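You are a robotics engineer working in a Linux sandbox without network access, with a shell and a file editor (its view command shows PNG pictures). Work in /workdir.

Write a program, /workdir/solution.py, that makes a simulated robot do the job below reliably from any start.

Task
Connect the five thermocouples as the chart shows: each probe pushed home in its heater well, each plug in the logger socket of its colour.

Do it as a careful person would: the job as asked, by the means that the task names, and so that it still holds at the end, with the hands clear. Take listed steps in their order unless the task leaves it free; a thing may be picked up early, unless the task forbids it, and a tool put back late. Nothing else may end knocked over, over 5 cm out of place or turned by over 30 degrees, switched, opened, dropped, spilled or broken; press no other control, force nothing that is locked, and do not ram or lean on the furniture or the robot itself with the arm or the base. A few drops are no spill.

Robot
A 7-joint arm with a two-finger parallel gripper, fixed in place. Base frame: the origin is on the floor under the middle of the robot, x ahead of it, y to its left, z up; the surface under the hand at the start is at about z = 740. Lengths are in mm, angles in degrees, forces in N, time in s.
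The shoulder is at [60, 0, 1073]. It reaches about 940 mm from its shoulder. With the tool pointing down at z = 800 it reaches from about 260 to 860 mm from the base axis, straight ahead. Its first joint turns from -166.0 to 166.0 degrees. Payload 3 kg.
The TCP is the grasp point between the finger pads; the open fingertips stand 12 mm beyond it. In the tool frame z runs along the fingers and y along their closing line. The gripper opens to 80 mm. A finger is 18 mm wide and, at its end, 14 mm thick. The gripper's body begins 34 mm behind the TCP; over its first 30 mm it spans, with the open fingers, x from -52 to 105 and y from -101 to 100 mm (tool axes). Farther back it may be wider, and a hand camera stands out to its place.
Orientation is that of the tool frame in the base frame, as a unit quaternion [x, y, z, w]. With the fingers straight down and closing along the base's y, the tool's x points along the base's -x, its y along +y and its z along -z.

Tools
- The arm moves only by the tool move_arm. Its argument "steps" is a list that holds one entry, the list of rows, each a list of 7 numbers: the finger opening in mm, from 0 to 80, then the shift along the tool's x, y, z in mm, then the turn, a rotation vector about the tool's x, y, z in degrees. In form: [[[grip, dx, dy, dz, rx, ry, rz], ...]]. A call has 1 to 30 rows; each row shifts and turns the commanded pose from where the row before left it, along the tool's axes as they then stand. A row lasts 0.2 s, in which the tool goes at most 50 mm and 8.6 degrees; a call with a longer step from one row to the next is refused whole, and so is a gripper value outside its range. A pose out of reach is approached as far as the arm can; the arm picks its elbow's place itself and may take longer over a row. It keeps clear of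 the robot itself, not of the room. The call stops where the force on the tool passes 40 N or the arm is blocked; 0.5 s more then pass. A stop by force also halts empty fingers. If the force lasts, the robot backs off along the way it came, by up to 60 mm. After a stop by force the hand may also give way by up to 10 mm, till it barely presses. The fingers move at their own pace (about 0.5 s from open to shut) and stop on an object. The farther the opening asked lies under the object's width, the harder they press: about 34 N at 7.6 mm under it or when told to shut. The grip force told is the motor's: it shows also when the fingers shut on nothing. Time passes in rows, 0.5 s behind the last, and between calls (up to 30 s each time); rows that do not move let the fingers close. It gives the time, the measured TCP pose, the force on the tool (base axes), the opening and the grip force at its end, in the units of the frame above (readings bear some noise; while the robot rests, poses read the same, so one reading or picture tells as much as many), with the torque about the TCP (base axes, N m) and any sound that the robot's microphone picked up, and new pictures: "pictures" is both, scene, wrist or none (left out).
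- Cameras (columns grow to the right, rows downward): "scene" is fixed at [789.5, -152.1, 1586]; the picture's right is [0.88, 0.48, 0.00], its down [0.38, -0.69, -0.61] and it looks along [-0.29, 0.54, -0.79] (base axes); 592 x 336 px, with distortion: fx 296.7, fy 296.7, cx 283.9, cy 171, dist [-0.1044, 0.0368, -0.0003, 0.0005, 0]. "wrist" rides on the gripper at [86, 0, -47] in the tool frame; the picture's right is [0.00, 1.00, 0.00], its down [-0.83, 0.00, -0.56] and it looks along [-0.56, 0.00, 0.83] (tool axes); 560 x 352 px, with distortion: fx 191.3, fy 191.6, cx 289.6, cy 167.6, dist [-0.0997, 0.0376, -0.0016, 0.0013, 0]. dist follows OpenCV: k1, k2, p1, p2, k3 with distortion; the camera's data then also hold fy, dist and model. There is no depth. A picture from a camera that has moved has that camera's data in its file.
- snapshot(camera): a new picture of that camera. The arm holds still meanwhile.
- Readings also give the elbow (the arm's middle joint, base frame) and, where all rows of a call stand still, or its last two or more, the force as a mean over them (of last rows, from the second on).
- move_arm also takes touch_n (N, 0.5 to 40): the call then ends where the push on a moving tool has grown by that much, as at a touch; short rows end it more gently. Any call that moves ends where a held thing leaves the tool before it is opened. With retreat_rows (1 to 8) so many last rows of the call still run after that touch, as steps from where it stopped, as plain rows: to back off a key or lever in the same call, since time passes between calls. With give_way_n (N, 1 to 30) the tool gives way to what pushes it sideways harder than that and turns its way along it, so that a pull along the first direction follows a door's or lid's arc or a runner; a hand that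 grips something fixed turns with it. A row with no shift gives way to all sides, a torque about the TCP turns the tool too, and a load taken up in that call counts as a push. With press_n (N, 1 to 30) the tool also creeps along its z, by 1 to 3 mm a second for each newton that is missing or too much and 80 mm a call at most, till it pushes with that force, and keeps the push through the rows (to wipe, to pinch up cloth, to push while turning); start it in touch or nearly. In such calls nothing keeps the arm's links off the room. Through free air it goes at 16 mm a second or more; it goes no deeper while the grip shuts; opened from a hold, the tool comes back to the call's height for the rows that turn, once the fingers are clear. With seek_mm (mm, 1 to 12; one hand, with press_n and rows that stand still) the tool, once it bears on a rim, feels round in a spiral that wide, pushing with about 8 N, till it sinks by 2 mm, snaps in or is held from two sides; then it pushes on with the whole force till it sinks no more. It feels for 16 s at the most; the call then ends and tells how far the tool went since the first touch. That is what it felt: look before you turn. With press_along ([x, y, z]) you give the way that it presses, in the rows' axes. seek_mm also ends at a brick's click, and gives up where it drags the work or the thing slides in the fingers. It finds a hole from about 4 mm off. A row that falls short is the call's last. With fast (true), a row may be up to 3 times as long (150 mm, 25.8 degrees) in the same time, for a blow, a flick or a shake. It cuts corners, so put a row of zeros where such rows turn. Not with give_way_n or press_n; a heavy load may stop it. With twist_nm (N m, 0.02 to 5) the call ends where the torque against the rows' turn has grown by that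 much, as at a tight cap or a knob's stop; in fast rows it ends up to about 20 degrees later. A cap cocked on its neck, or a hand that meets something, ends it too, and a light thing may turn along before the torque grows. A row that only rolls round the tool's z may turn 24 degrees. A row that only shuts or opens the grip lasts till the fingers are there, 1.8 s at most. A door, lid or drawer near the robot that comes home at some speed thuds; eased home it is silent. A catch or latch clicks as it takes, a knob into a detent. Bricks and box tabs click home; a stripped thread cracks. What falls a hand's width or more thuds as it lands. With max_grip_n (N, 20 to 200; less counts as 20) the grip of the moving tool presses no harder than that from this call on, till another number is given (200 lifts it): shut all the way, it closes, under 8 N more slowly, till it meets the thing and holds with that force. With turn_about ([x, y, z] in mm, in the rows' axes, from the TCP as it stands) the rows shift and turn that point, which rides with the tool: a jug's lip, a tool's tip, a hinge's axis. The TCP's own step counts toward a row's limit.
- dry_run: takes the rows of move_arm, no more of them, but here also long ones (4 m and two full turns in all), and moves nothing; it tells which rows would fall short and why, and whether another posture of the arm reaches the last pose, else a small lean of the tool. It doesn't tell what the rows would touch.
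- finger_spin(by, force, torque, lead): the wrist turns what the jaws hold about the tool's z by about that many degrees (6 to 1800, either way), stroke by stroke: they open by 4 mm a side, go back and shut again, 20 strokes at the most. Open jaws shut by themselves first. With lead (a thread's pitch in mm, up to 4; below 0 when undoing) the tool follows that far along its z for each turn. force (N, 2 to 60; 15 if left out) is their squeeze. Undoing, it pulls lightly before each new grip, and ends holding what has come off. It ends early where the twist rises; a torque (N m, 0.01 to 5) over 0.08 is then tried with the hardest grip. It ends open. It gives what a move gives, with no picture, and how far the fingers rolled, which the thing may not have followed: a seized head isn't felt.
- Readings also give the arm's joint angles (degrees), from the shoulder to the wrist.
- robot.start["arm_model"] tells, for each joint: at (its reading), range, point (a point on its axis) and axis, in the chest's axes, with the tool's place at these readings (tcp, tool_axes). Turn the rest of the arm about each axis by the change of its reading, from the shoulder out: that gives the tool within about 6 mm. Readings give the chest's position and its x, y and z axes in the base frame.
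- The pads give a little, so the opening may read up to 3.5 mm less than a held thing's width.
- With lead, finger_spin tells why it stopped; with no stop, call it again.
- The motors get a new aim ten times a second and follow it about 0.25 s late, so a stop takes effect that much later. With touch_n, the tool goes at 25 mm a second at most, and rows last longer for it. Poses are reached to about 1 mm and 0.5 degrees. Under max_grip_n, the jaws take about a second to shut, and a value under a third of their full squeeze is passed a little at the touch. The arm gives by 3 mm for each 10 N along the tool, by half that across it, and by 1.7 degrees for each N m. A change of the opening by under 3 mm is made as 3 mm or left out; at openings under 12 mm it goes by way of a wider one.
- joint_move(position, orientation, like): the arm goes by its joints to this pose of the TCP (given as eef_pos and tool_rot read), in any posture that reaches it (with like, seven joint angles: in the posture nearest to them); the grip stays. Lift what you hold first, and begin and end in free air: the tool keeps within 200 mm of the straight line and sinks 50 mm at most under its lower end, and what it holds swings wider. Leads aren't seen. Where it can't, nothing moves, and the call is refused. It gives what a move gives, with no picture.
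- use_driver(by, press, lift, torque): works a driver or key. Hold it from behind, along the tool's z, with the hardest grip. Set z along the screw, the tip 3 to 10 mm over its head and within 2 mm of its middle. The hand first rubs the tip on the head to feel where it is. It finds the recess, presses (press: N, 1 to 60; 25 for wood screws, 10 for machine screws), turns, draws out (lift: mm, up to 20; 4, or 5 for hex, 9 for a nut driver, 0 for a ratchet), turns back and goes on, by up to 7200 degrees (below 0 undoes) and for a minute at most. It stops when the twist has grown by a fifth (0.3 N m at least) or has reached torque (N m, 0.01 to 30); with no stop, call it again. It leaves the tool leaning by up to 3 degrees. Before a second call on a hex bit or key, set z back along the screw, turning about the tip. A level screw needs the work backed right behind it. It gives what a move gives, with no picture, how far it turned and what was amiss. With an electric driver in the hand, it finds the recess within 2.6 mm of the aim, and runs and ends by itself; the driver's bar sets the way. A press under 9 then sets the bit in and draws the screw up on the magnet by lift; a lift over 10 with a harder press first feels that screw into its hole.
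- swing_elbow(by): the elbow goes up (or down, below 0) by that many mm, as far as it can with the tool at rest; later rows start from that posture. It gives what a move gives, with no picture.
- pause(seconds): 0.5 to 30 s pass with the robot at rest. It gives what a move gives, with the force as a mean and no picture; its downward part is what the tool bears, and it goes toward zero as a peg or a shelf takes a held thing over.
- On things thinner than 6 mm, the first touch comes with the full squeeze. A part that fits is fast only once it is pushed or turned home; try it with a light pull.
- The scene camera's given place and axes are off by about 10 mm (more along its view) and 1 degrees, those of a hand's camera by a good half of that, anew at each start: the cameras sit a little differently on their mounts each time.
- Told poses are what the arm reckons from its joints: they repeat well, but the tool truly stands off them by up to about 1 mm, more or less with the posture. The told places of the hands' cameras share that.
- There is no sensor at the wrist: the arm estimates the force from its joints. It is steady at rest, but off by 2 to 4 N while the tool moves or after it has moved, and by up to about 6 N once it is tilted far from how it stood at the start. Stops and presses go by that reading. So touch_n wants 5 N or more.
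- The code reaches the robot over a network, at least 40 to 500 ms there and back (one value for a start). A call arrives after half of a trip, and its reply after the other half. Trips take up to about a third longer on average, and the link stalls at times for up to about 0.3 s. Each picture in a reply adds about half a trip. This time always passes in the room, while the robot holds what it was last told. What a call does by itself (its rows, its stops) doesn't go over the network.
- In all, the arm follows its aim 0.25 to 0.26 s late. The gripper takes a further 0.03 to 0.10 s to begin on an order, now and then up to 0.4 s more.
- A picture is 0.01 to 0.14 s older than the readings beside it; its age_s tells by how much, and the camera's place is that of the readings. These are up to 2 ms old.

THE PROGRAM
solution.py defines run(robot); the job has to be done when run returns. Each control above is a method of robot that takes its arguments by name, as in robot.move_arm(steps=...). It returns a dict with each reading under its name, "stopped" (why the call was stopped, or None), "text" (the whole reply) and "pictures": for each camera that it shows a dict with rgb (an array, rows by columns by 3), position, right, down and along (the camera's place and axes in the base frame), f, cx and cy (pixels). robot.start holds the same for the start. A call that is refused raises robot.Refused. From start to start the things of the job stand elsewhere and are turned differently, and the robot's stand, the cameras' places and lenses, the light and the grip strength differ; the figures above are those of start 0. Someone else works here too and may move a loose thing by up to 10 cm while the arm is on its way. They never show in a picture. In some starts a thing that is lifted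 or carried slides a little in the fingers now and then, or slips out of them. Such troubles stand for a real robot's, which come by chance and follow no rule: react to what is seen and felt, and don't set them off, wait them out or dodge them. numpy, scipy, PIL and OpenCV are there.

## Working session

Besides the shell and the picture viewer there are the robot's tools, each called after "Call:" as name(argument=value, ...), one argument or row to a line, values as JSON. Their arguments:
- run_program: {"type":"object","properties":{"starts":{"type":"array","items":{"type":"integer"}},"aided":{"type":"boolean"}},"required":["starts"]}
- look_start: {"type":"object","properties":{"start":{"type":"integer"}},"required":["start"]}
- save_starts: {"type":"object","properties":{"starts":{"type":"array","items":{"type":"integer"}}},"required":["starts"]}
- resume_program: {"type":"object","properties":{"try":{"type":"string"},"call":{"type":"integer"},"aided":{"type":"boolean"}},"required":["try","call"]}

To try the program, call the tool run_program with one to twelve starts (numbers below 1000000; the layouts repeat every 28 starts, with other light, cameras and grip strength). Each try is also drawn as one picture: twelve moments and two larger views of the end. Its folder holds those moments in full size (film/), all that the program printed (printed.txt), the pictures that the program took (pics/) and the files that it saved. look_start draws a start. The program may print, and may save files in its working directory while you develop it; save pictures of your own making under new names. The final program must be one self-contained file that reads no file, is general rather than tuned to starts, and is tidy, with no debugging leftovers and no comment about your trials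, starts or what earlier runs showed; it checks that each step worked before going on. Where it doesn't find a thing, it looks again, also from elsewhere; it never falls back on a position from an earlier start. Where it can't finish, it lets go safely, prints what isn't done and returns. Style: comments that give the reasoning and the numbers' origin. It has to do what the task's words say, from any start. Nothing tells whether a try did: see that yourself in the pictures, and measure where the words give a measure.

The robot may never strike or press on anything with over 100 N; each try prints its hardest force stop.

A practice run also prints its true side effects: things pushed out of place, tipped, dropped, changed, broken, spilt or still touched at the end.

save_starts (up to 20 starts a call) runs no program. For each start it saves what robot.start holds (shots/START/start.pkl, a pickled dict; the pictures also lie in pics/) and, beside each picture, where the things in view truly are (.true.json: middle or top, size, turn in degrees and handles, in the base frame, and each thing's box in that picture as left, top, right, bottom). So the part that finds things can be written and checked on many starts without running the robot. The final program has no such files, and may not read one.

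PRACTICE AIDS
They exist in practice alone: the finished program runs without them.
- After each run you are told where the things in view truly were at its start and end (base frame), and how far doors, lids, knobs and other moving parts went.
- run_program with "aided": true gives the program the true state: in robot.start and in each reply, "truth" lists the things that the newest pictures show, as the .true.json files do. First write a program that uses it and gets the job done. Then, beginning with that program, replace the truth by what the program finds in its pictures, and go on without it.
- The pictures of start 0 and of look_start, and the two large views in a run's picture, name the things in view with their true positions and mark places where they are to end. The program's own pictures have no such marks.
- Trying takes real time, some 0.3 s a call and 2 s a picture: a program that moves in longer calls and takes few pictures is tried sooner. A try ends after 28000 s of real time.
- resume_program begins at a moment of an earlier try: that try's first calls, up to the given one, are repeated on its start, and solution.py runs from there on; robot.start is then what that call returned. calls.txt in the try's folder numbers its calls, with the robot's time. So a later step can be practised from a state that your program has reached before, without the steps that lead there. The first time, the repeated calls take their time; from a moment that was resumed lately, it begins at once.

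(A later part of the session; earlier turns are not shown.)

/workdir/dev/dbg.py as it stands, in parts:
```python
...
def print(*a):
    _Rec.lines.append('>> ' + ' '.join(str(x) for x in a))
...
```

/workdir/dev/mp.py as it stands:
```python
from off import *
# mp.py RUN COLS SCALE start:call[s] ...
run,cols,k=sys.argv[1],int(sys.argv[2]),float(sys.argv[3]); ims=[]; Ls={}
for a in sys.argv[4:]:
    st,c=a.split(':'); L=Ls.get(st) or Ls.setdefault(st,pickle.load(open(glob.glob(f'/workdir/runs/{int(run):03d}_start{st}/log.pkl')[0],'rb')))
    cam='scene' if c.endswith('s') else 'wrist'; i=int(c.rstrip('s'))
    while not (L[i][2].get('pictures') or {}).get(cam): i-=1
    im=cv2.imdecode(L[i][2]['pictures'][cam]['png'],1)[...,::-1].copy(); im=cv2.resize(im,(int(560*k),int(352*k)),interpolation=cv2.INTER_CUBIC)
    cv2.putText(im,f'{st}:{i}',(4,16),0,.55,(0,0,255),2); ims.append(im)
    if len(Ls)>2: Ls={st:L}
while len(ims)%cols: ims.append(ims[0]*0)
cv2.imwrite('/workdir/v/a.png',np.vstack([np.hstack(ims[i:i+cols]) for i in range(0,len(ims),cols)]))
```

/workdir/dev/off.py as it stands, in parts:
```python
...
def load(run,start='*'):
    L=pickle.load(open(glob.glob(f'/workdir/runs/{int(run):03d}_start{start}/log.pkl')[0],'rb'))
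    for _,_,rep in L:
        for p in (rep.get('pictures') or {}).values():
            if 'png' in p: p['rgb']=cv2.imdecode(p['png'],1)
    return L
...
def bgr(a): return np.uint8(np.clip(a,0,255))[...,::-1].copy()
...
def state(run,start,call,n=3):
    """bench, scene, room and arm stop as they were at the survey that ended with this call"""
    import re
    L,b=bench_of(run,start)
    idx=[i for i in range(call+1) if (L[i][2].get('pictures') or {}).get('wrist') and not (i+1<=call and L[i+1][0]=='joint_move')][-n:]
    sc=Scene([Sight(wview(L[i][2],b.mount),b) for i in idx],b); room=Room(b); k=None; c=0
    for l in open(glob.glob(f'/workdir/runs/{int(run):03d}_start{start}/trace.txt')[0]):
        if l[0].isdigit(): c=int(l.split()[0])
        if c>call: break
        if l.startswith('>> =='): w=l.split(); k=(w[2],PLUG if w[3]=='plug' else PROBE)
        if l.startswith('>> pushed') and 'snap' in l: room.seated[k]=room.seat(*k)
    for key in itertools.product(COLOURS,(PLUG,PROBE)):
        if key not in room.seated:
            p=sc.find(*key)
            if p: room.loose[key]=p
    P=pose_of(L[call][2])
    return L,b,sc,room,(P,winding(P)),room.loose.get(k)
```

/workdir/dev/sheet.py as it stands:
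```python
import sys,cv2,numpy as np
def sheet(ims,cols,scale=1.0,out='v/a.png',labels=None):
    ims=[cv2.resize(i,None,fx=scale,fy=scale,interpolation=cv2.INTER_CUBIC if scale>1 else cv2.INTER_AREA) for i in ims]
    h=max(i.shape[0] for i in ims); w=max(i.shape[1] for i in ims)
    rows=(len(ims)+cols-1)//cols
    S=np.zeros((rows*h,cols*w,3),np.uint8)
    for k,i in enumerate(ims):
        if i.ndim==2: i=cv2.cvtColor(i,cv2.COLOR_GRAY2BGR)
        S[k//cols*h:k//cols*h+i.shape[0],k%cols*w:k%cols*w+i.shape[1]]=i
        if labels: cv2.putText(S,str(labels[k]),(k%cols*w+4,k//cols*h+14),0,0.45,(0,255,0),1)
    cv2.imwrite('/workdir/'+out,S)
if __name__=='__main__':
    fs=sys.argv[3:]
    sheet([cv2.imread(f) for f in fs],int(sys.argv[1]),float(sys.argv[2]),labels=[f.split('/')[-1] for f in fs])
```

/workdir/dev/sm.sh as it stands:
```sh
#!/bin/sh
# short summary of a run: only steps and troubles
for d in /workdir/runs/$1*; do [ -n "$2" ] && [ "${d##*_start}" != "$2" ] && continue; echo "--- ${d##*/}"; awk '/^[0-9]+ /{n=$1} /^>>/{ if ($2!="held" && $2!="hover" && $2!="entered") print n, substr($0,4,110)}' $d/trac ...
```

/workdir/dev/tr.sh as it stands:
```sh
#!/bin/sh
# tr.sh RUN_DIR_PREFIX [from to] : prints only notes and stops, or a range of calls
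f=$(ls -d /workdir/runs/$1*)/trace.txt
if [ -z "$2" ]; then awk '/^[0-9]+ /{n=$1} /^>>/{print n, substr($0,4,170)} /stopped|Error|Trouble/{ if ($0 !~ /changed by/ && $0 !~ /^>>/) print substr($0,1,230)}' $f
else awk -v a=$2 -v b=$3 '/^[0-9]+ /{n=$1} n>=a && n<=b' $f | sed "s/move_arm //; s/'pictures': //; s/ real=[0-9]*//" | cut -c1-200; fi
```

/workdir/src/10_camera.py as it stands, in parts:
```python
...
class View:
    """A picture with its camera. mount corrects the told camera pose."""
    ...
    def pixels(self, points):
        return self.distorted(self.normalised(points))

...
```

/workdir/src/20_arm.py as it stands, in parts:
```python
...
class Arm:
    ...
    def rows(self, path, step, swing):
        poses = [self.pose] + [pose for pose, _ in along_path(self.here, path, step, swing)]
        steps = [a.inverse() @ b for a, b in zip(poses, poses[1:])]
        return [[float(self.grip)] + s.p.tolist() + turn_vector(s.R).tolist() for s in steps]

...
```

View /workdir/v/a.png

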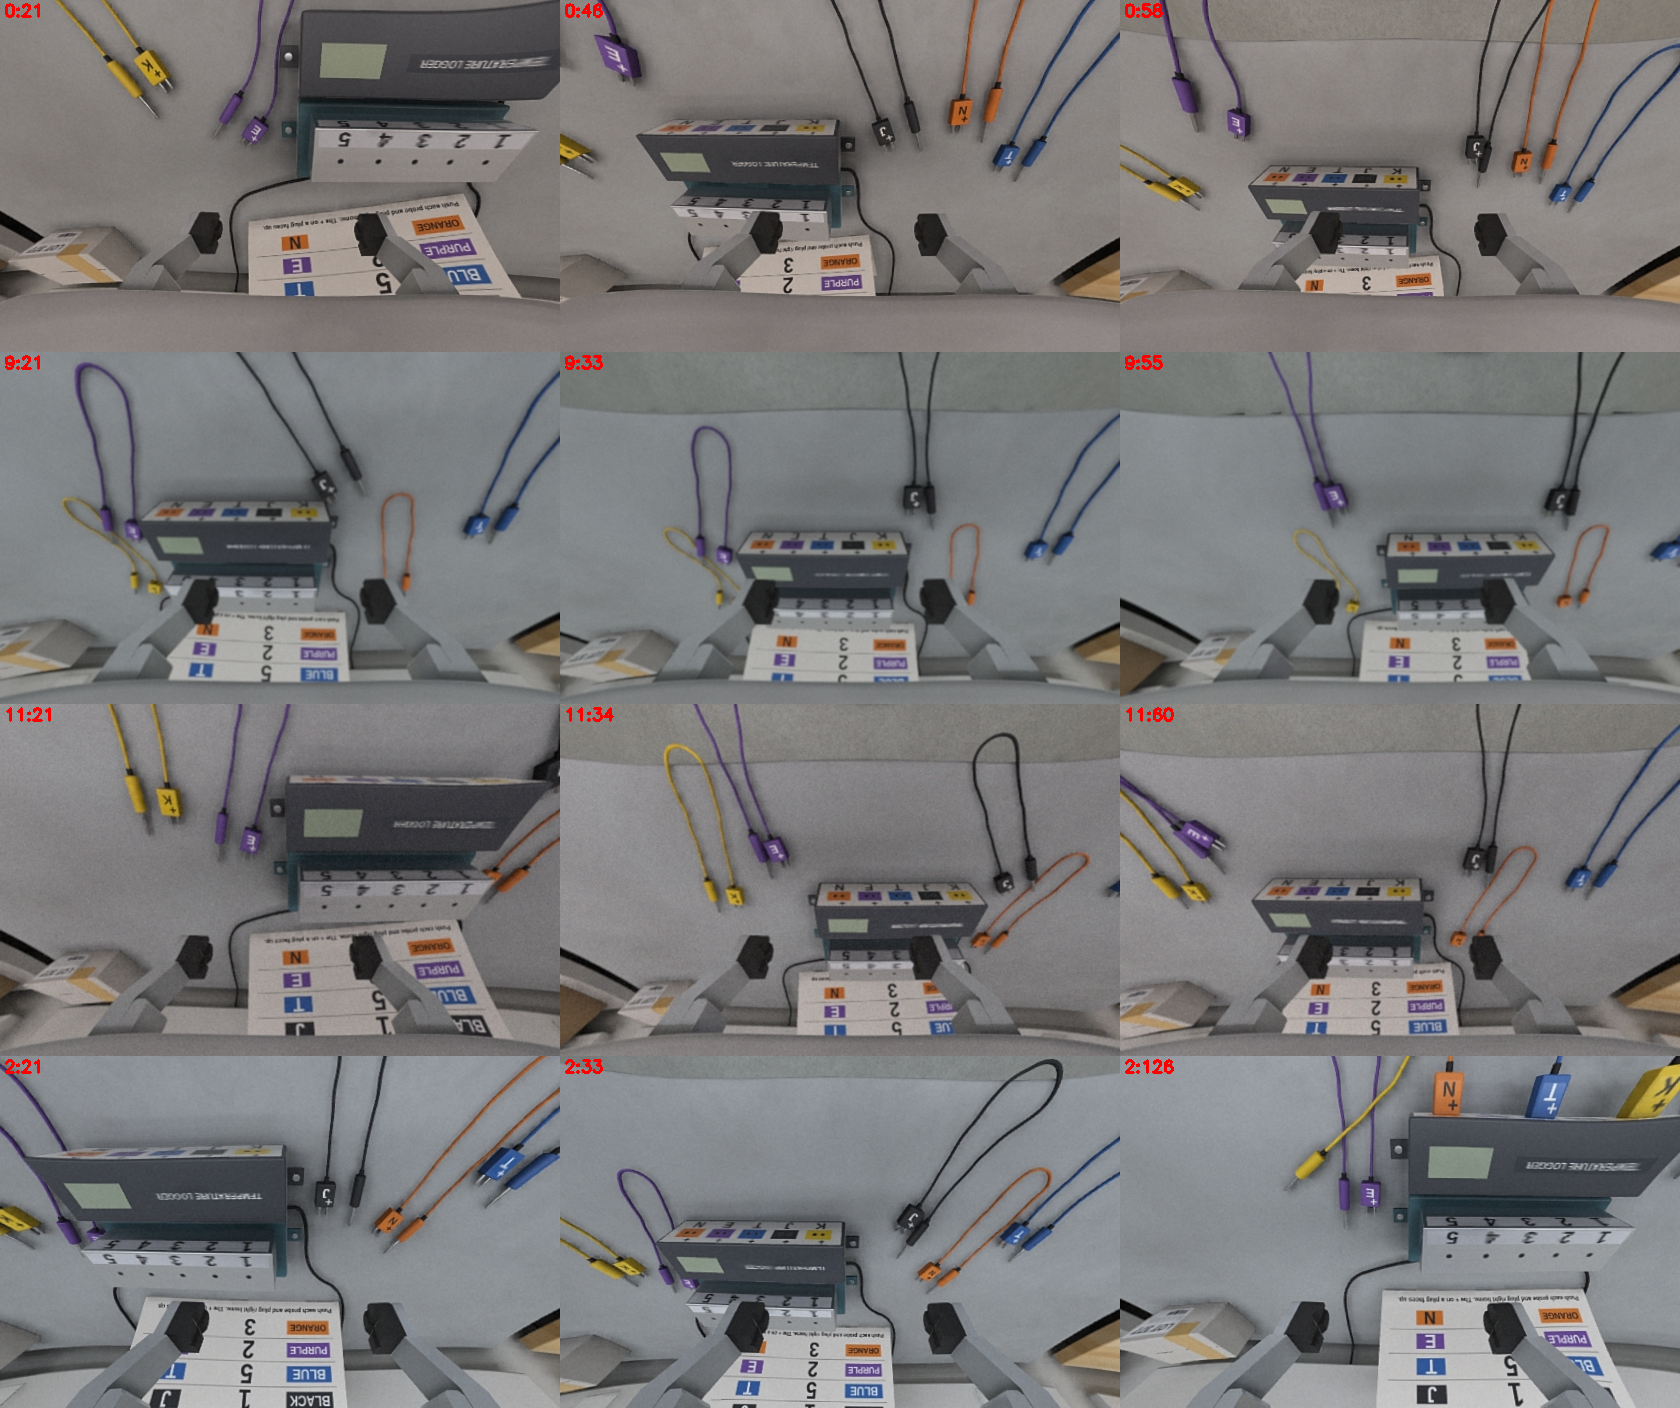

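```bash
cd /workdir; for s in 6 7 8; do dev/sm.sh 014 $s | cut -c1-100; done
```

```text
--- 014_start6
21 == purple plug [53 -179 6] 12 0.88 free 200.0 T[-1 0 0] t90
22 tow [-34 -197 12] [-0 -80 0]
33 == black plug [-0 188 6] 17 0.84 free 200.0 T[0 0 0] t90
34 tow [-86 163 12] [-40 69 0]
45 == black plug [-30 212 6] -2 0.55 free 200.0 T[0 0 0] t90
46 tow [-130 212 12] [-0 -100 0]
57 == purple plug [27 -215 6] 57 0.75 free 200.0 T[-1 2 0] t87
58 tow [-3 -255 12] [-116 31 0]
69 == orange plug [159 214 6] -17 0.9 free 200.0 T[-1 0 -1] t90
70 tow [54 244 12] [-0 100 0]
81 == orange plug [137 260 6] -36 0.63 free 200.0 T[-1 -1 -1] t90
82 tow [61 306 12] [-60 -104 0]
93 == yellow plug [84 -248 6] -14 0.9 free 200.0 T[0 0 -1] t90
104 pushed -1.1 [-0.5 1.9 -0.6] snap
109 == black plug [-42 162 6] 21 0.61 free 200.0 T[0 0 0] t90
110 tow [-127 136 12] [-40 69 0]
121 == orange plug [89 194 6] -2 0.9 free 200.0 T[0 0 -1] t90
122 tow [21 203 12] [40 69 0]
133 == purple plug [-83 -191 6] 42 0.79 free 200.0 T[0 0 -1] t90
133 purple plug: there is no way to take it
138 == blue plug [179 375 6] -8 0.86 free 200.0 T[-1 0 0] t90
150 pushed -1.4 [-3.2 0.6 0.8] snap
158 == purple plug [-83 -191 6] 41 0.78 free 200.0 T[0 0 -1] t90
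158 purple plug: there is no way to take it
166 == purple plug [-83 -191 6] 41 0.78 free 200.0 T[0 0 -1] t90
166 purple plug: there is no way to take it
171 == purple plug [-83 -191 6] 41 0.78 free 200.0 T[0 0 -1] t90
171 purple plug: there is no way to take it
176 == purple plug [-83 -191 6] 41 0.78 free 200.0 T[0 0 -1] t90
176 purple plug: there is no way to take it
181 == orange plug [102 213 6] -54 0.89 free 120.0 T[-1 -1 -1] t90
192 pushed 2.9 [-2.7 1.1 0.6] 
193 pushed -1.0 [-3.4 2.8 1.6] snap
203 == black plug [-81 174 6] -17 0.52 free 200.0 T[0 -1 0] t90
204 tow [-158 194 12] [173 100 0]
216 == black plug [27 228 6] -89 0.57 free 200.0 T[0 0 0] t90
217 tow [25 287 12] [-87 -50 0]
228 == black plug [-44 183 6] -74 0.69 free 200.0 T[1 0 0] t90
229 tow [-68 247 12] [-87 -50 0]
240 == black plug [-123 138 6] -68 0.59 free 200.0 T[0 -1 0] t90
244 black plug: the fingers did not get all the way down
249 == orange probe [99 239 7] 40 0.91 free 200.0 T[-1 1 0] t90
253 shift [-80 260 7] 30.0
266 == orange probe [-73 259 7] 85 0.91 free 200.0 T[1 0 0] t90
278 pushed -0.7 [-3.7 0.8 0.2] snap
283 == blue probe [6 142 7] 23 0.88 free 200.0 T[0 1 1] t87
284 tow [-26 57 61] [-156 90 0]
288 blue probe: the fingers missed the cable
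293 == blue probe [5 146 10] 23 0.87 free 200.0 T[0 0 -2] t84
294 tow [-30 54 55] [-100 173 0]
302 yellow probe: the hand was stopped in row 2: the force on the tool passed its limit at 66 N (the
305 yellow probe: the hand was stopped in row 3: the force on the tool passed its limit at 64 N (the
308 blue probe: the hand was stopped in row 2: the force on the tool passed its limit at 49 N (the r
311 yellow probe: the hand was stopped in row 2: the force on the tool passed its limit at 54 N (the
314 blue probe: the hand was stopped in row 2: the force on the tool passed its limit at 49 N (the r
317 yellow probe: the hand was stopped in row 2: the force on the tool passed its limit at 49 N (the
320 blue probe: the hand was stopped in row 2: the force on the tool passed its limit at 49 N (the r
323 yellow probe: the hand was stopped in row 2: the force on the tool passed its limit at 49 N (the
326 blue probe: the hand was stopped in row 2: the force on the tool passed its limit at 64 N (the r
329 yellow probe: the hand was stopped in row 2: the force on the tool passed its limit at 47 N (the
332 blue probe: the hand was stopped in row 2: the force on the tool passed its limit at 60 N (the r
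335 yellow probe: the hand was stopped in row 2: the force on the tool passed its limit at 62 N (the
345 seated 4
--- 014_start7
21 == black plug [78 184 7] -8 0.77 free 200.0 T[1 1 0] t90
22 tow [-60 203 12] [0 120 0]
36 == black plug [42 225 7] -42 0.54 free 200.0 T[0 1 0] t90
36 black plug: there is no way to take it
41 == orange plug [64 289 7] -12 0.88 free 200.0 T[0 1 -1] t90
42 tow [-121 326 12] [-104 -60 0]
53 == blue plug [230 294 7] 2 0.83 free 200.0 T[0 1 0] t90
64 pushed -1.4 [-3.3 0.7 0.7] snap
69 == yellow plug [50 -313 7] -13 0.87 free 200.0 T[1 1 -1] t90
80 pushed -1.3 [-1.6 0.4 1.8] snap
87 == purple plug [-4 -178 7] -14 0.84 free 200.0 T[0 1 -1] t90
88 tow [-52 -165 12] [-41 -155 0]
100 == purple plug [-68 -280 10] 69 0.77 free 200.0 T[1 -1 0] t89
101 tow [-94 -318 12] [-26 97 0]
114 == orange plug [-43 282 7] 13 0.84 free 200.0 T[0 2 -1] t90
115 tow [-111 268 12] [-30 52 0]
126 == black plug [-39 233 7] -4 0.64 free 200.0 T[1 0 0] t90
127 tow [-118 241 12] [-42 -42 0]
140 == purple plug [-103 -175 7] 87 0.85 free 200.0 T[0 0 0] t90
151 pushed -1.7 [-2.7 -1 2.3] snap
156 == orange plug [-72 303 7] -8 0.68 free 200.0 T[1 2 -1] t90
157 tow [-141 311 12] [191 110 0]
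169 == black plug [-74 198 7] -36 0.77 free 200.0 T[1 1 0] t90
180 pushed -1.2 [-2.1 -0.2 0.1] snap
187 == orange plug [73 363 10] 26 0.87 free 116.0 T[2 0 -3] t89
188 tow [10 336 12] [-30 52 0]
199 == orange plug [43 395 11] 38 0.79 free 121.0 T[2 -1 -3] t88
200 tow [-32 347 12] [-42 42 0]
211 == orange plug [13 402 11] 35 0.78 free 134.0 T[2 -1 -4] t88
212 tow [-63 357 12] [-58 16 0]
223 == orange plug [-36 402 7] 24 0.74 free 141.0 T[1 1 0] t88
224 tow [-121 350 12] [-77 21 0]
238 == purple probe [-47 -228 7] -47 0.84 free 200.0 T[1 1 1] t85
242 shift [-120 -220 7] 0.0
255 == purple probe [-123 -221 7] -49 0.88 free 200.0 T[1 1 0] t90
268 pushed 0.2 [-0.8 2.6 0.8] snap
275 == yellow probe [-43 -309 7] -83 0.89 free 200.0 T[0 2 0] t90
288 pushed -0.6 [-2.6 2.8 2.5] snap
295 == blue probe [139 297 7] 52 0.88 free 200.0 T[1 -1 0] t90
304 blue probe: the hand was stopped in row 6: the held thing left the tool; the commanded pose is n
314 == blue probe [51 -63 67] 169 0.77 free 200.0 T[3 -1 -1] t90
315 tow [10 -55 108] [-40 69 0]
319 blue probe: the fingers missed the cable
324 == black probe [140 156 4] -177 0.64 free 200.0 T[-5 113 93] t0
325 tow [194 166 12] [-26 97 0]
331 black probe: the fingers missed the cable
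337 == black probe [130 156 3] -176 0.68 free 200.0 T[-12 113 94] t0
338 tow [195 166 12] [-31 116 0]
344 black probe: the fingers missed the cable
350 == black probe [140 156 7] -177 0.67 free 200.0 T[-5 113 90] t0
351 tow [203 169 12] [-50 87 0]
357 black probe: the fingers missed the cable
365 == black probe [142 157 4] -177 0.65 free 200.0 T[-4 113 93] t0
366 tow [196 166 12] [-26 97 0]
372 black probe: the fingers missed the cable
378 == blue probe [49 -62 68] 171 0.8 free 200.0 T[0 -1 -1] t90
378 blue probe: there is no way to take it
383 == black probe [142 156 4] -178 0.66 free 200.0 T[-5 113 93] t0
384 tow [196 166 12] [-26 97 0]
390 black probe: the fingers missed the cable
398 == blue probe [48 -61 68] 171 0.8 free 200.0 T[0 -1 0] t90
398 blue probe: there is no way to take it
403 == black probe [146 156 3] -178 0.62 free 200.0 T[-1 113 94] t0
404 tow [217 175 12] [-71 71 0]
410 black probe: the fingers missed the cable
416 == blue probe [49 -62 68] 171 0.79 free 200.0 T[1 -1 -1] t90
416 blue probe: there is no way to take it
423 == black probe [142 156 4] -177 0.64 free 200.0 T[-4 113 93] t0
424 tow [205 169 12] [-50 87 0]
430 black probe: the fingers missed the cable
436 == blue probe [49 -62 68] 171 0.8 free 200.0 T[1 -1 -1] t90
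436 blue probe: there is no way to take it
441 == blue probe [49 -62 68] 171 0.8 free 200.0 T[1 -1 -1] t90
441 blue probe: there is no way to take it
449 seated 6
--- 014_start8
21 == black plug [-10 190 6] -11 0.82 free 200.0 T[-1 -1 0] t90
32 pushed -0.1 [-1 -1 0.8] snap
37 == purple plug [153 -212 6] 8 0.86 free 200.0 T[-2 -1 0] t90
38 tow [-55 -215 12] [-52 -193 0]
50 == purple plug [45 -264 6] 50 0.63 free 200.0 T[-2 2 -1] t90
51 tow [-82 -374 12] [-127 127 0]
63 == blue plug [234 247 6] 36 0.87 free 200.0 T[-2 0 0] t90
64 tow [121 260 12] [-120 -0 0]
75 == blue plug [105 224 6] 24 0.85 free 200.0 T[-2 -1 -1] t90
76 tow [-2 270 12] [-220 -0 0]
88 == yellow plug [-4 -343 10] 46 0.6 free 200.0 T[0 0 -4] t90
89 tow [-81 -420 12] [-60 104 0]
100 == purple plug [-45 -250 6] -10 0.86 free 200.0 T[-2 -1 -1] t90
111 pushed -1.0 [-3.5 -0.9 0.1] snap
116 == yellow plug [-34 -303 6] -2 0.89 free 200.0 T[-2 -1 -1] t90
117 tow [-113 -309 12] [-16 58 0]
130 == blue plug [-112 230 10] 25 0.83 free 200.0 T[-1 -1 -1] t80
130 blue plug: there is no way to take it
135 == yellow plug [-51 -263 6] -14 0.89 free 200.0 T[-2 -2 -1] t90
189 yellow plug: its hole was not found
192 while laying it back: the fingers did not get all the way down
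197 == blue plug [-112 229 6] 24 0.8 free 200.0 T[-2 0 2] t80
197 blue plug: there is no way to take it
202 == yellow plug [-58 -276 6] -86 0.76 free 200.0 T[0 -2 0] t87
203 tow [-86 -182 12] [-0 -200 0]
215 == blue plug [-112 230 10] 24 0.81 free 200.0 T[-2 -1 -1] t80
216 tow [-149 215 17] [60 -104 0]
226 == blue plug [-56 118 6] 16 0.86 free 200.0 T[-2 -1 0] t90
237 pushed -1.2 [-2.3 0.8 -0.2] snap
245 == yellow plug [-80 -478 6] -94 0.88 free 200.0 T[1 -2 -1] t90
257 pushed 0.1 [-2.9 -0.9 0.2] snap
274 orange plug: it is nowhere to be seen
291 orange plug: it is nowhere to be seen
308 orange plug: it is nowhere to be seen
325 orange plug: it is nowhere to be seen
342 orange plug: it is nowhere to be seen
359 orange plug: it is nowhere to be seen
376 orange plug: it is nowhere to be seen
381 == yellow probe [-19 -278 7] -59 0.9 free 200.0 T[0 -2 0] t90
385 shift [-100 -260 7] -15.0
398 == yellow probe [-98 -258 7] -75 0.9 free 200.0 T[0 -2 0] t90
410 pushed 13.4 [-0.4 -0.9 -2.2] 
411 pushed -1.5 [-24.9 -1.5 -11.2] snap
416 == blue probe [-140 249 7] 36 0.88 free 200.0 T[-1 0 0] t87
433 pushed -0.5 [-4.4 2 0.4] snap
440 == purple probe [9 -248 7] -39 0.9 free 200.0 T[0 -1 0] t90
444 shift [-0 -300 7] 0.0
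457 == purple probe [0 -298 7] -39 0.89 free 200.0 T[0 -2 0] t90
470 pushed -1.4 [-4 1.1 -1.6] snap
475 == black probe [263 -212 3] -62 0.62 free 200.0 T[-187 -55 93] t0
475 black probe: there is no way to take it
480 == black probe [313 -253 7] -20 0.74 free 200.0 T[-239 97 90] t0
480 black probe: there is no way to take it
485 == black probe [313 -253 4] -21 0.71 free 200.0 T[-242 92 93] t0
485 black probe: there is no way to take it
490 == black probe [313 -253 7] -20 0.71 free 200.0 T[-240 95 90] t0
490 black probe: there is no way to take it
495 == black probe [313 -253 7] -21 0.71 free 200.0 T[-240 94 90] t0
495 black probe: there is no way to take it
500 == black probe [314 -253 7] -20 0.71 free 200.0 T[-241 96 90] t0
500 black probe: there is no way to take it
505 == black probe [313 -253 3] -21 0.71 free 200.0 T[-242 91 93] t0
505 black probe: there is no way to take it
513 seated 7
```

```bash
cd /workdir/dev; cat > t10.py <<'E'
from off import *
for st in sys.argv[2:]:
    L=pickle.load(open(glob.glob(f'/workdir/runs/{int(sys.argv[1]):03d}_start{st}/log.pkl')[0],'rb'))
    last=None
    for i,(n,k,r) in enumerate(L):
        T=[t for t in (r.get('truth') or []) if 'probe' in t['name'] and 830<t['centre'][2]<846 and t.get('tilt',0) is not None]
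        s=[(t['centre'],t.get('tilt'),t.get('size')) for t in T]
        if s and s!=last and i>len(L)-30: print(st,i,s); last=s
E
python3 t10.py 14 0 9 | cut -c1-330; ./tr.sh 014_start0 322 335
```

```text
0 307 [([597.0, 439.0, 837.0], 0, [14.0, 14.0, 89.0]), ([627.0, 410.0, 837.0], 0, [14.0, 14.0, 89.0]), ([538.0, 499.0, 837.0], 0, [14.0, 14.0, 89.0])]
0 327 [([597.0, 439.0, 837.0], 0, [14.0, 14.0, 89.0]), ([627.0, 410.0, 837.0], 0, [14.0, 14.0, 89.0]), ([538.0, 499.0, 837.0], 0, [14.0, 14.0, 89.0]), ([567.0, 469.0, 840.0], 0, [14.0, 14.0, 89.0])]
0 328 [([597.0, 439.0, 837.0], 0, [14.0, 14.0, 89.0]), ([627.0, 410.0, 837.0], 0, [14.0, 14.0, 89.0]), ([538.0, 499.0, 837.0], 0, [14.0, 14.0, 89.0]), ([568.0, 469.0, 840.0], 1, [14.0, 14.0, 89.0])]
9 253 [([663.0, 374.0, 837.0], 0, [14.0, 14.0, 89.0]), ([603.0, 433.0, 837.0], 0, [14.0, 14.0, 89.0])]
9 254 [([663.0, 374.0, 837.0], 0, [14.0, 14.0, 89.0])]
9 255 [([663.0, 374.0, 837.0], 0, [14.0, 14.0, 89.0]), ([603.0, 433.0, 837.0], 0, [14.0, 14.0, 89.0])]
9 268 [([633.0, 404.0, 840.0], 1, [14.0, 14.0, 89.0]), ([663.0, 374.0, 837.0], 0, [14.0, 14.0, 89.0]), ([603.0, 433.0, 837.0], 0, [14.0, 14.0, 89.0])]
9 269 [([633.0, 404.0, 837.0], 1, [14.0, 14.0, 89.0]), ([663.0, 374.0, 837.0], 0, [14.0, 14.0, 89.0]), ([603.0, 433.0, 837.0], 0, [14.0, 14.0, 89.0])]
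9 270 [([633.0, 404.0, 840.0], 0, [14.0, 14.0, 89.0]), ([663.0, 374.0, 837.0], 0, [14.0, 14.0, 89.0]), ([603.0, 433.0, 837.0], 0, [14.0, 14.0, 89.0])]
322 n=20 {'touch_n': 14.0} t=831.5 p=[502.7, 423.1, 910.7] F=[-0.6, 1.4, -0.2] w=12.8 q=[70, 25, -28, 112, 16, 46, 2]  
323 n=11 {'both', 'touch_n': 14.0} t=834.9 p=[525.4, 430.0, 911.2] F=[1.4, 1.7, 0.5] w=12.8 q=[13, 30, 36, 130, 33, -25, -41]  
>> held T[1 0 0] y163.0 t1
324 n=5 {'both', 'touch_n': 14.0} t=837.5 p=[561.3, 464.3, 905.0] F=[0.3, 1.4, 0.1] w=12.8 q=[22, 34, 28, 119, 36, -21, -45]  
325 n=2 {'touch_n': 9} t=838.6 p=[559.8, 465.0, 896.3] F=[0.9, 1.0, -0.3] w=12.8 q=[21, 36, 30, 119, 35, -22, -44]  
326 n=19 {'touch_n': 8} t=843.0 p=[561.9, 463.7, 870.8] F=[0.9, 0.0, 4.2] w=12.8 q=[19, 41, 32, 117, 36, -25, -48]  
>> entered 0 0 20.6 [-4.2 -0.6  0.6]
327 n=22 {'both', 'touch_n': 22} t=848.0 p=[561.8, 463.1, 855.6] F=[4.3, 1.3, 4.8] w=12.8 q=[17, 44, 34, 117, 32, -28, -47] snap stopped in row 22: the force on the tool changed by as much as was ask
>> pushed 0.4 [-4.8 -2.1  4. ] snap
328 n=1 {} t=849.5 p=[561.7, 463.0, 855.4] F=[1.0, 1.0, 1.2] w=22.8 q=[17, 44, 34, 117, 32, -28, -46]  
329 n=7 {'both'} t=851.4 p=[532.5, 436.6, 892.4] F=[0.8, 2.5, 0.2] w=22.8 q=[12, 35, 38, 127, 33, -28, -44]  
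330 n=12 {'wrist'} t=854.7 p=[440.3, 343.1, 1003.9] F=[0.1, 1.8, -0.1] w=80.0 q=[67, -1, -25, 130, -1, 50, -2]  
331 n=7 {'wrist'} t=856.9 p=[411.7, 400.1, 903.1] F=[-0.7, 1.1, -0.7] w=80.0 q=[72, 13, -23, 130, 8, 37, -2]  
332 n=6 {'wrist'} t=858.8 p=[496.3, 314.9, 902.9] F=[-1.5, 0.9, 0.3] w=80.0 q=[62, 14, -26, 129, 10, 38, -16]  
333 n=7 {'wrist'} t=861.0 p=[588.0, 408.1, 952.7] F=[-1.6, 1.2, -1.1] w=80.0 q=[59, 30, -25, 97, 15, 56, -16]  
334 n=6 {'wrist'} t=862.9 p=[503.3, 491.1, 953.2] F=[0.6, 1.2, 0.8] w=80.0 q=[67, 28, -22, 99, 12, 55, -5]  
335 n=8 {'wrist'} t=865.3 p=[425.6, 329.5, 1022.5] F=[-1.8, 0.3, 0.3] w=80.0 q=[69, -7, -27, 133, -4, 52, 0]  
>> seated 8
```

```bash
cd /workdir/dev; cat > t10.py <<'E'
from off import *
# probe heights in the wells over time
for d in sorted(glob.glob(f'/workdir/runs/{int(sys.argv[1]):03d}_start*')):
    L=pickle.load(open(d+'/log.pkl','rb')); H=[]
    for i,(n,k,r) in enumerate(L):
        for t in (r.get('truth') or []):
            if 'probe' in t['name'] and 830<t['centre'][2]<846 and t['tilt']<8:
                for h in H:
                    if np.linalg.norm(np.array(h[0])-t['centre'][:2])<8: break
                else: h=[t['centre'][:2],[]]; H.append(h)
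                if not h[1] or h[1][-1][1]!=t['centre'][2] or (r.get('heard') and len(h[1])<2 and i-h[1][-1][0]<2): h[1].append((i,int(t['centre'][2]),r.get('heard') or '',round(r['wrist_force'][2]),(r.get('stopped') or '')[11:17]))
    print(d[-7:],' | '.join(' '.join('%d:%d%s(%d %s)'%x for x in h[1]) for h in H))
E
python3 t10.py 14; python3 t10.py 13; python3 mp.py 14 2 1.5 0:327 0:333 9:268 9:280
```

```text
_start0 239:837snap(3 row 23) | 262:837snap(2 row 22) | 280:837snap(5 row 21) | 327:840snap(5 row 22)
_start1 174:837snap(1 row 20) | 210:837snap(-1 row 22) | 245:840snap(3 row 21) | 277:837snap(0 row 22) | 432:837snap(3 row 22)
start10 260:837snap(21 ) | 350:837snap(16 ) | 392:837snap(17 ) | 410:837snap(3 row 22) | 444:837snap(22 )
start11 273:837snap(0 row 22) | 293:837snap(0 row 21) | 328:837snap(2 row 22)
_start2 248:837snap(3 row 21) | 278:837snap(18 ) | 315:837snap(0 row 22)
_start3 199:837snap(6 row 23) | 234:837snap(24 ) | 269:836snap(26 ) 270:837(3 ) | 326:837snap(6 row 22) | 360:839(26 ) 361:839snap(5 row 3:) 362:840(2 )
_start4 221:837snap(2 row 21) | 261:837snap(4 row 22) | 298:837snap(2 row 22)
_start5 167:837snap(3 row 19) | 232:837snap(1 row 21) | 292:837snap(1 row 19) | 329:837snap(1 row 19) | 365:837snap(2 row 22)
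_start6 278:837snap(4 row 21)
_start7 268:837snap(1 row 21) | 288:837snap(3 row 22)
_start8 411:837snap(25 ) | 433:837snap(4 row 23) | 470:837snap(4 row 22)
_start9 198:837snap(2 row 21) | 233:837snap(2 row 21) | 268:840(3 row 20) 269:837snap(28 ) 270:840(-2 )
_start0 88:837snap(19 ) | 148:837snap(17 ) | 182:837snap(18 ) | 238:837snap(20 ) | 272:837snap(17 )
_start1 
start10 
start11 65:837snap(17 ) | 120:837snap(15 ) | 229:839(15 ) | 395:839(20 ) 443:837snap(16 )
_start2 78:837snap(14 ) | 133:837snap(10 )
_start3 
_start4 
_start5 
_start6 63:837snap(1 row 5:)
_start7 84:837snap(20 ) | 302:837snap(18 ) | 451:837snap(22 )
_start8 51:837snap(19 ) | 157:837snap(19 ) | 228:839(22 ) 252:837snap(19 ) | 494:837snap(16 )
_start9 63:837snap(18 ) | 252:837snap(12 ) | 322:837snap(13 ) | 445:837snap(15 )
```

View /workdir/v/a.png

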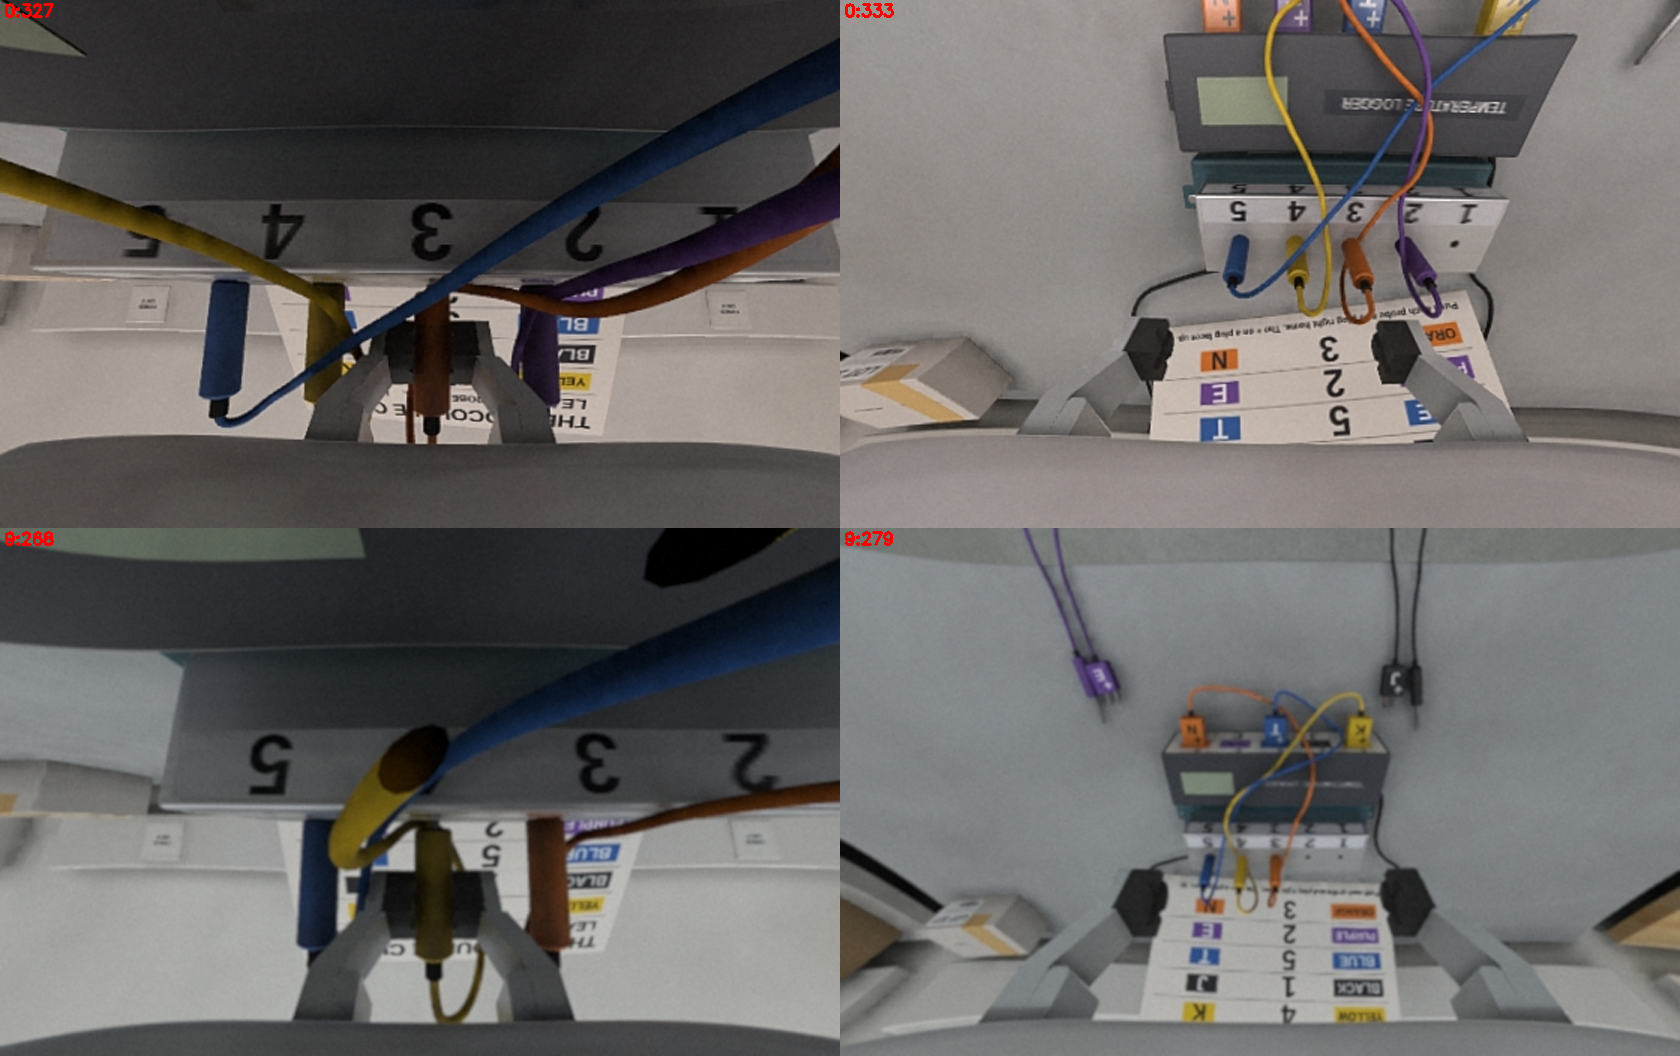

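```bash
cd /workdir/dev; cat > ins.py <<'E'
from off import *
# ins.py RUN colour[,colour] : pictures of each probe insertion (before, pushed, scene after)
run=int(sys.argv[1]); rows=[]
for col in sys.argv[2].split(','):
  for d in sorted(glob.glob(f'/workdir/runs/{run:03d}_start*')):
    ev=[];cur=None
    for l in open(d+'/trace.txt'):
        if l[0].isdigit(): c=int(l.split()[0])
        elif l.startswith('>> =='): w=l.split(); cur=(w[2],w[3],l.split(']')[1].split()[0]); first=None
        elif l.startswith('>> entered') and first is None: first=c
        elif l.startswith('>> pushed') and 'snap' in l and cur[:2]==(col,'probe'): ev.append((first,c,cur[2]))
    if not ev: continue
    L=pickle.load(open(d+'/log.pkl','rb'))
    def pic(i,cam):
        while not (L[i][2].get('pictures') or {}).get(cam): i-=1
        p=dict(L[i][2]['pictures'][cam]); p['rgb']=cv2.imdecode(p['png'],1); return p
    for a,c,phi in ev:
        z=max([t['centre'][2] for t in L[c+1][2]['truth'] if 'probe' in t['name'] and np.linalg.norm(np.subtract(t['centre'],L[c][2]['eef_pos'])[:2])<20] or [0])
        ims=[bgr(pic(i,'wrist')['rgb'])[20:330,160:420] for i in (a,c)]
        for i in (a,):
            p=pic(i,'scene'); x,y=View(p).pixels(np.array(L[i][2]['eef_pos'])-[30,30,30])
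            ims.append(cv2.resize(cv2.getRectSubPix(bgr(p['rgb']),(104,124),(float(x),float(y))),(260,310),interpolation=cv2.INTER_CUBIC))
        im=np.hstack(ims[:int(sys.argv[3])]); cv2.putText(im,f'{d.split("start")[1]}:{c} phi{phi} z{z:.0f}',(4,18),0,.6,(0,0,255) if z>838 else (0,255,0),2); rows.append(im)
n=6//int(sys.argv[3])
while len(rows)%n: rows.append(rows[0]*0)
cv2.imwrite('/workdir/v/a.png',np.vstack([np.hstack(rows[i:i+n]) for i in range(0,len(rows),n)]))
E
python3 ins.py 14 orange 3
```

```text
(no output)
```

View /workdir/v/a.png

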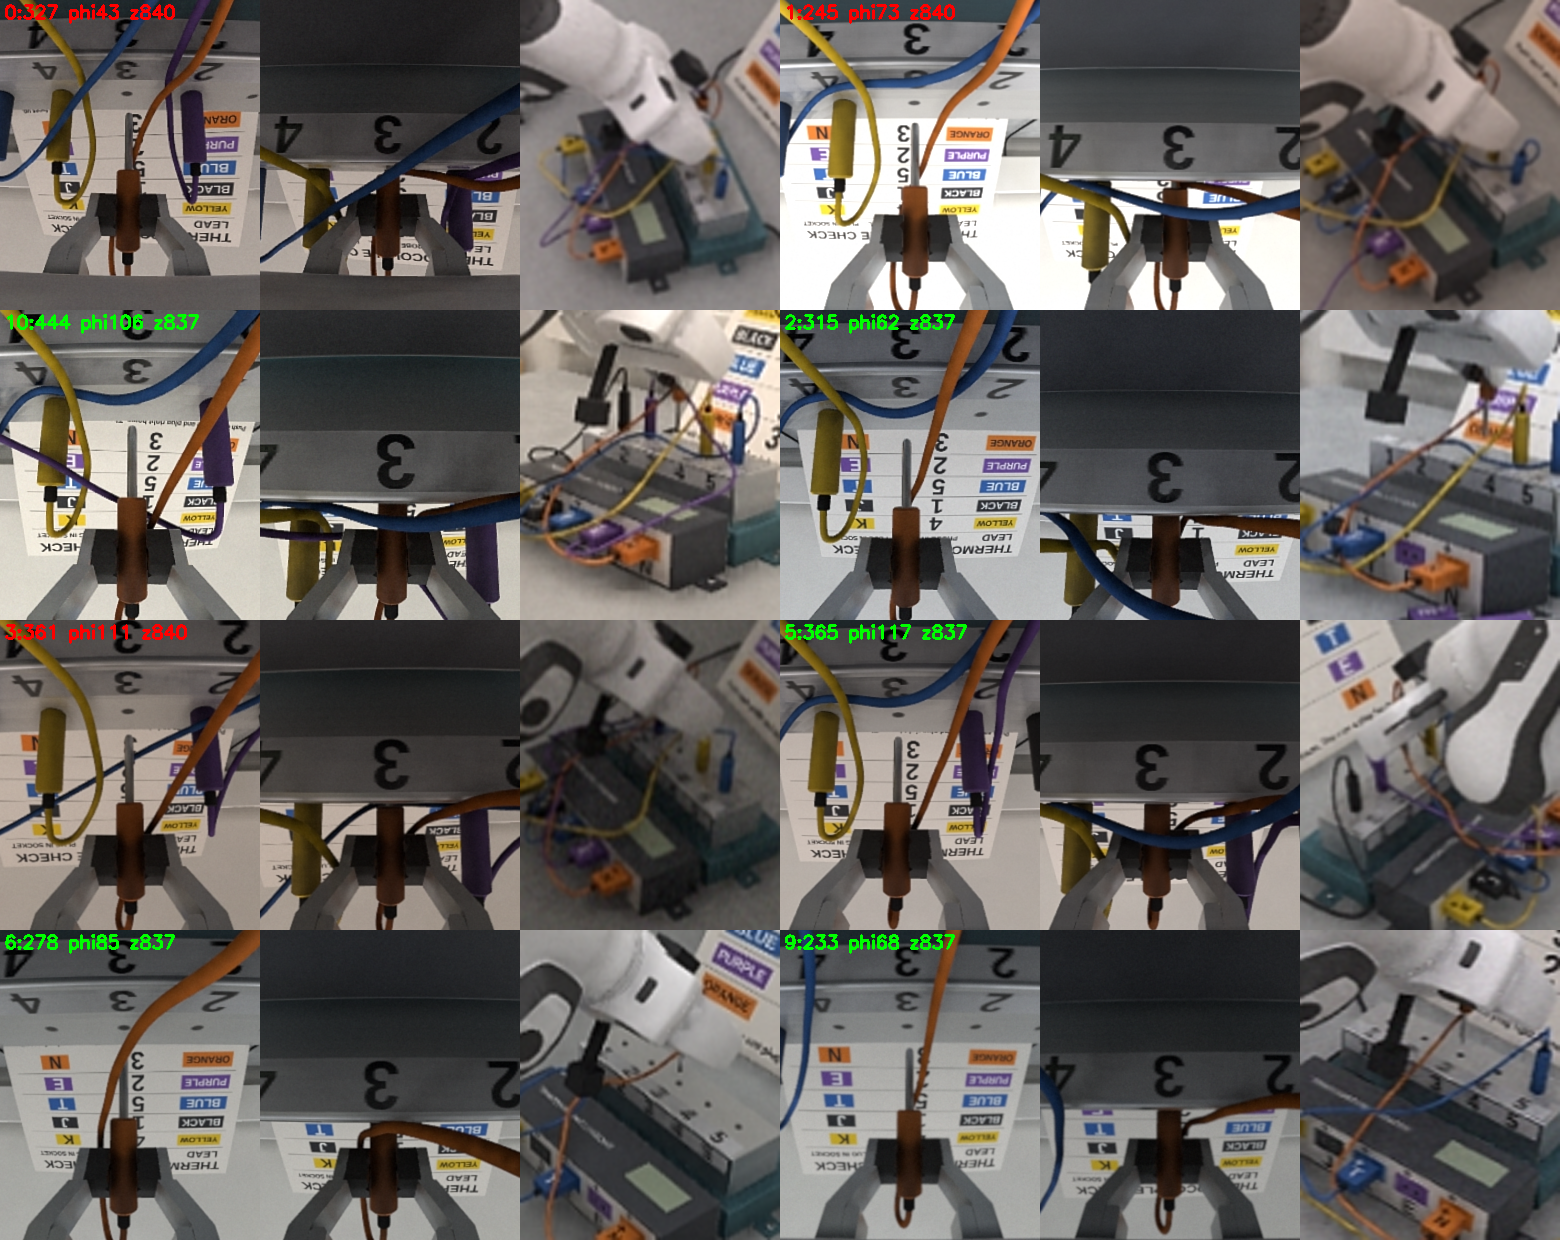

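```bash
cd /workdir/dev; python3 ins.py 14 yellow,blue,purple,black 1
```

```text
(no output)
```

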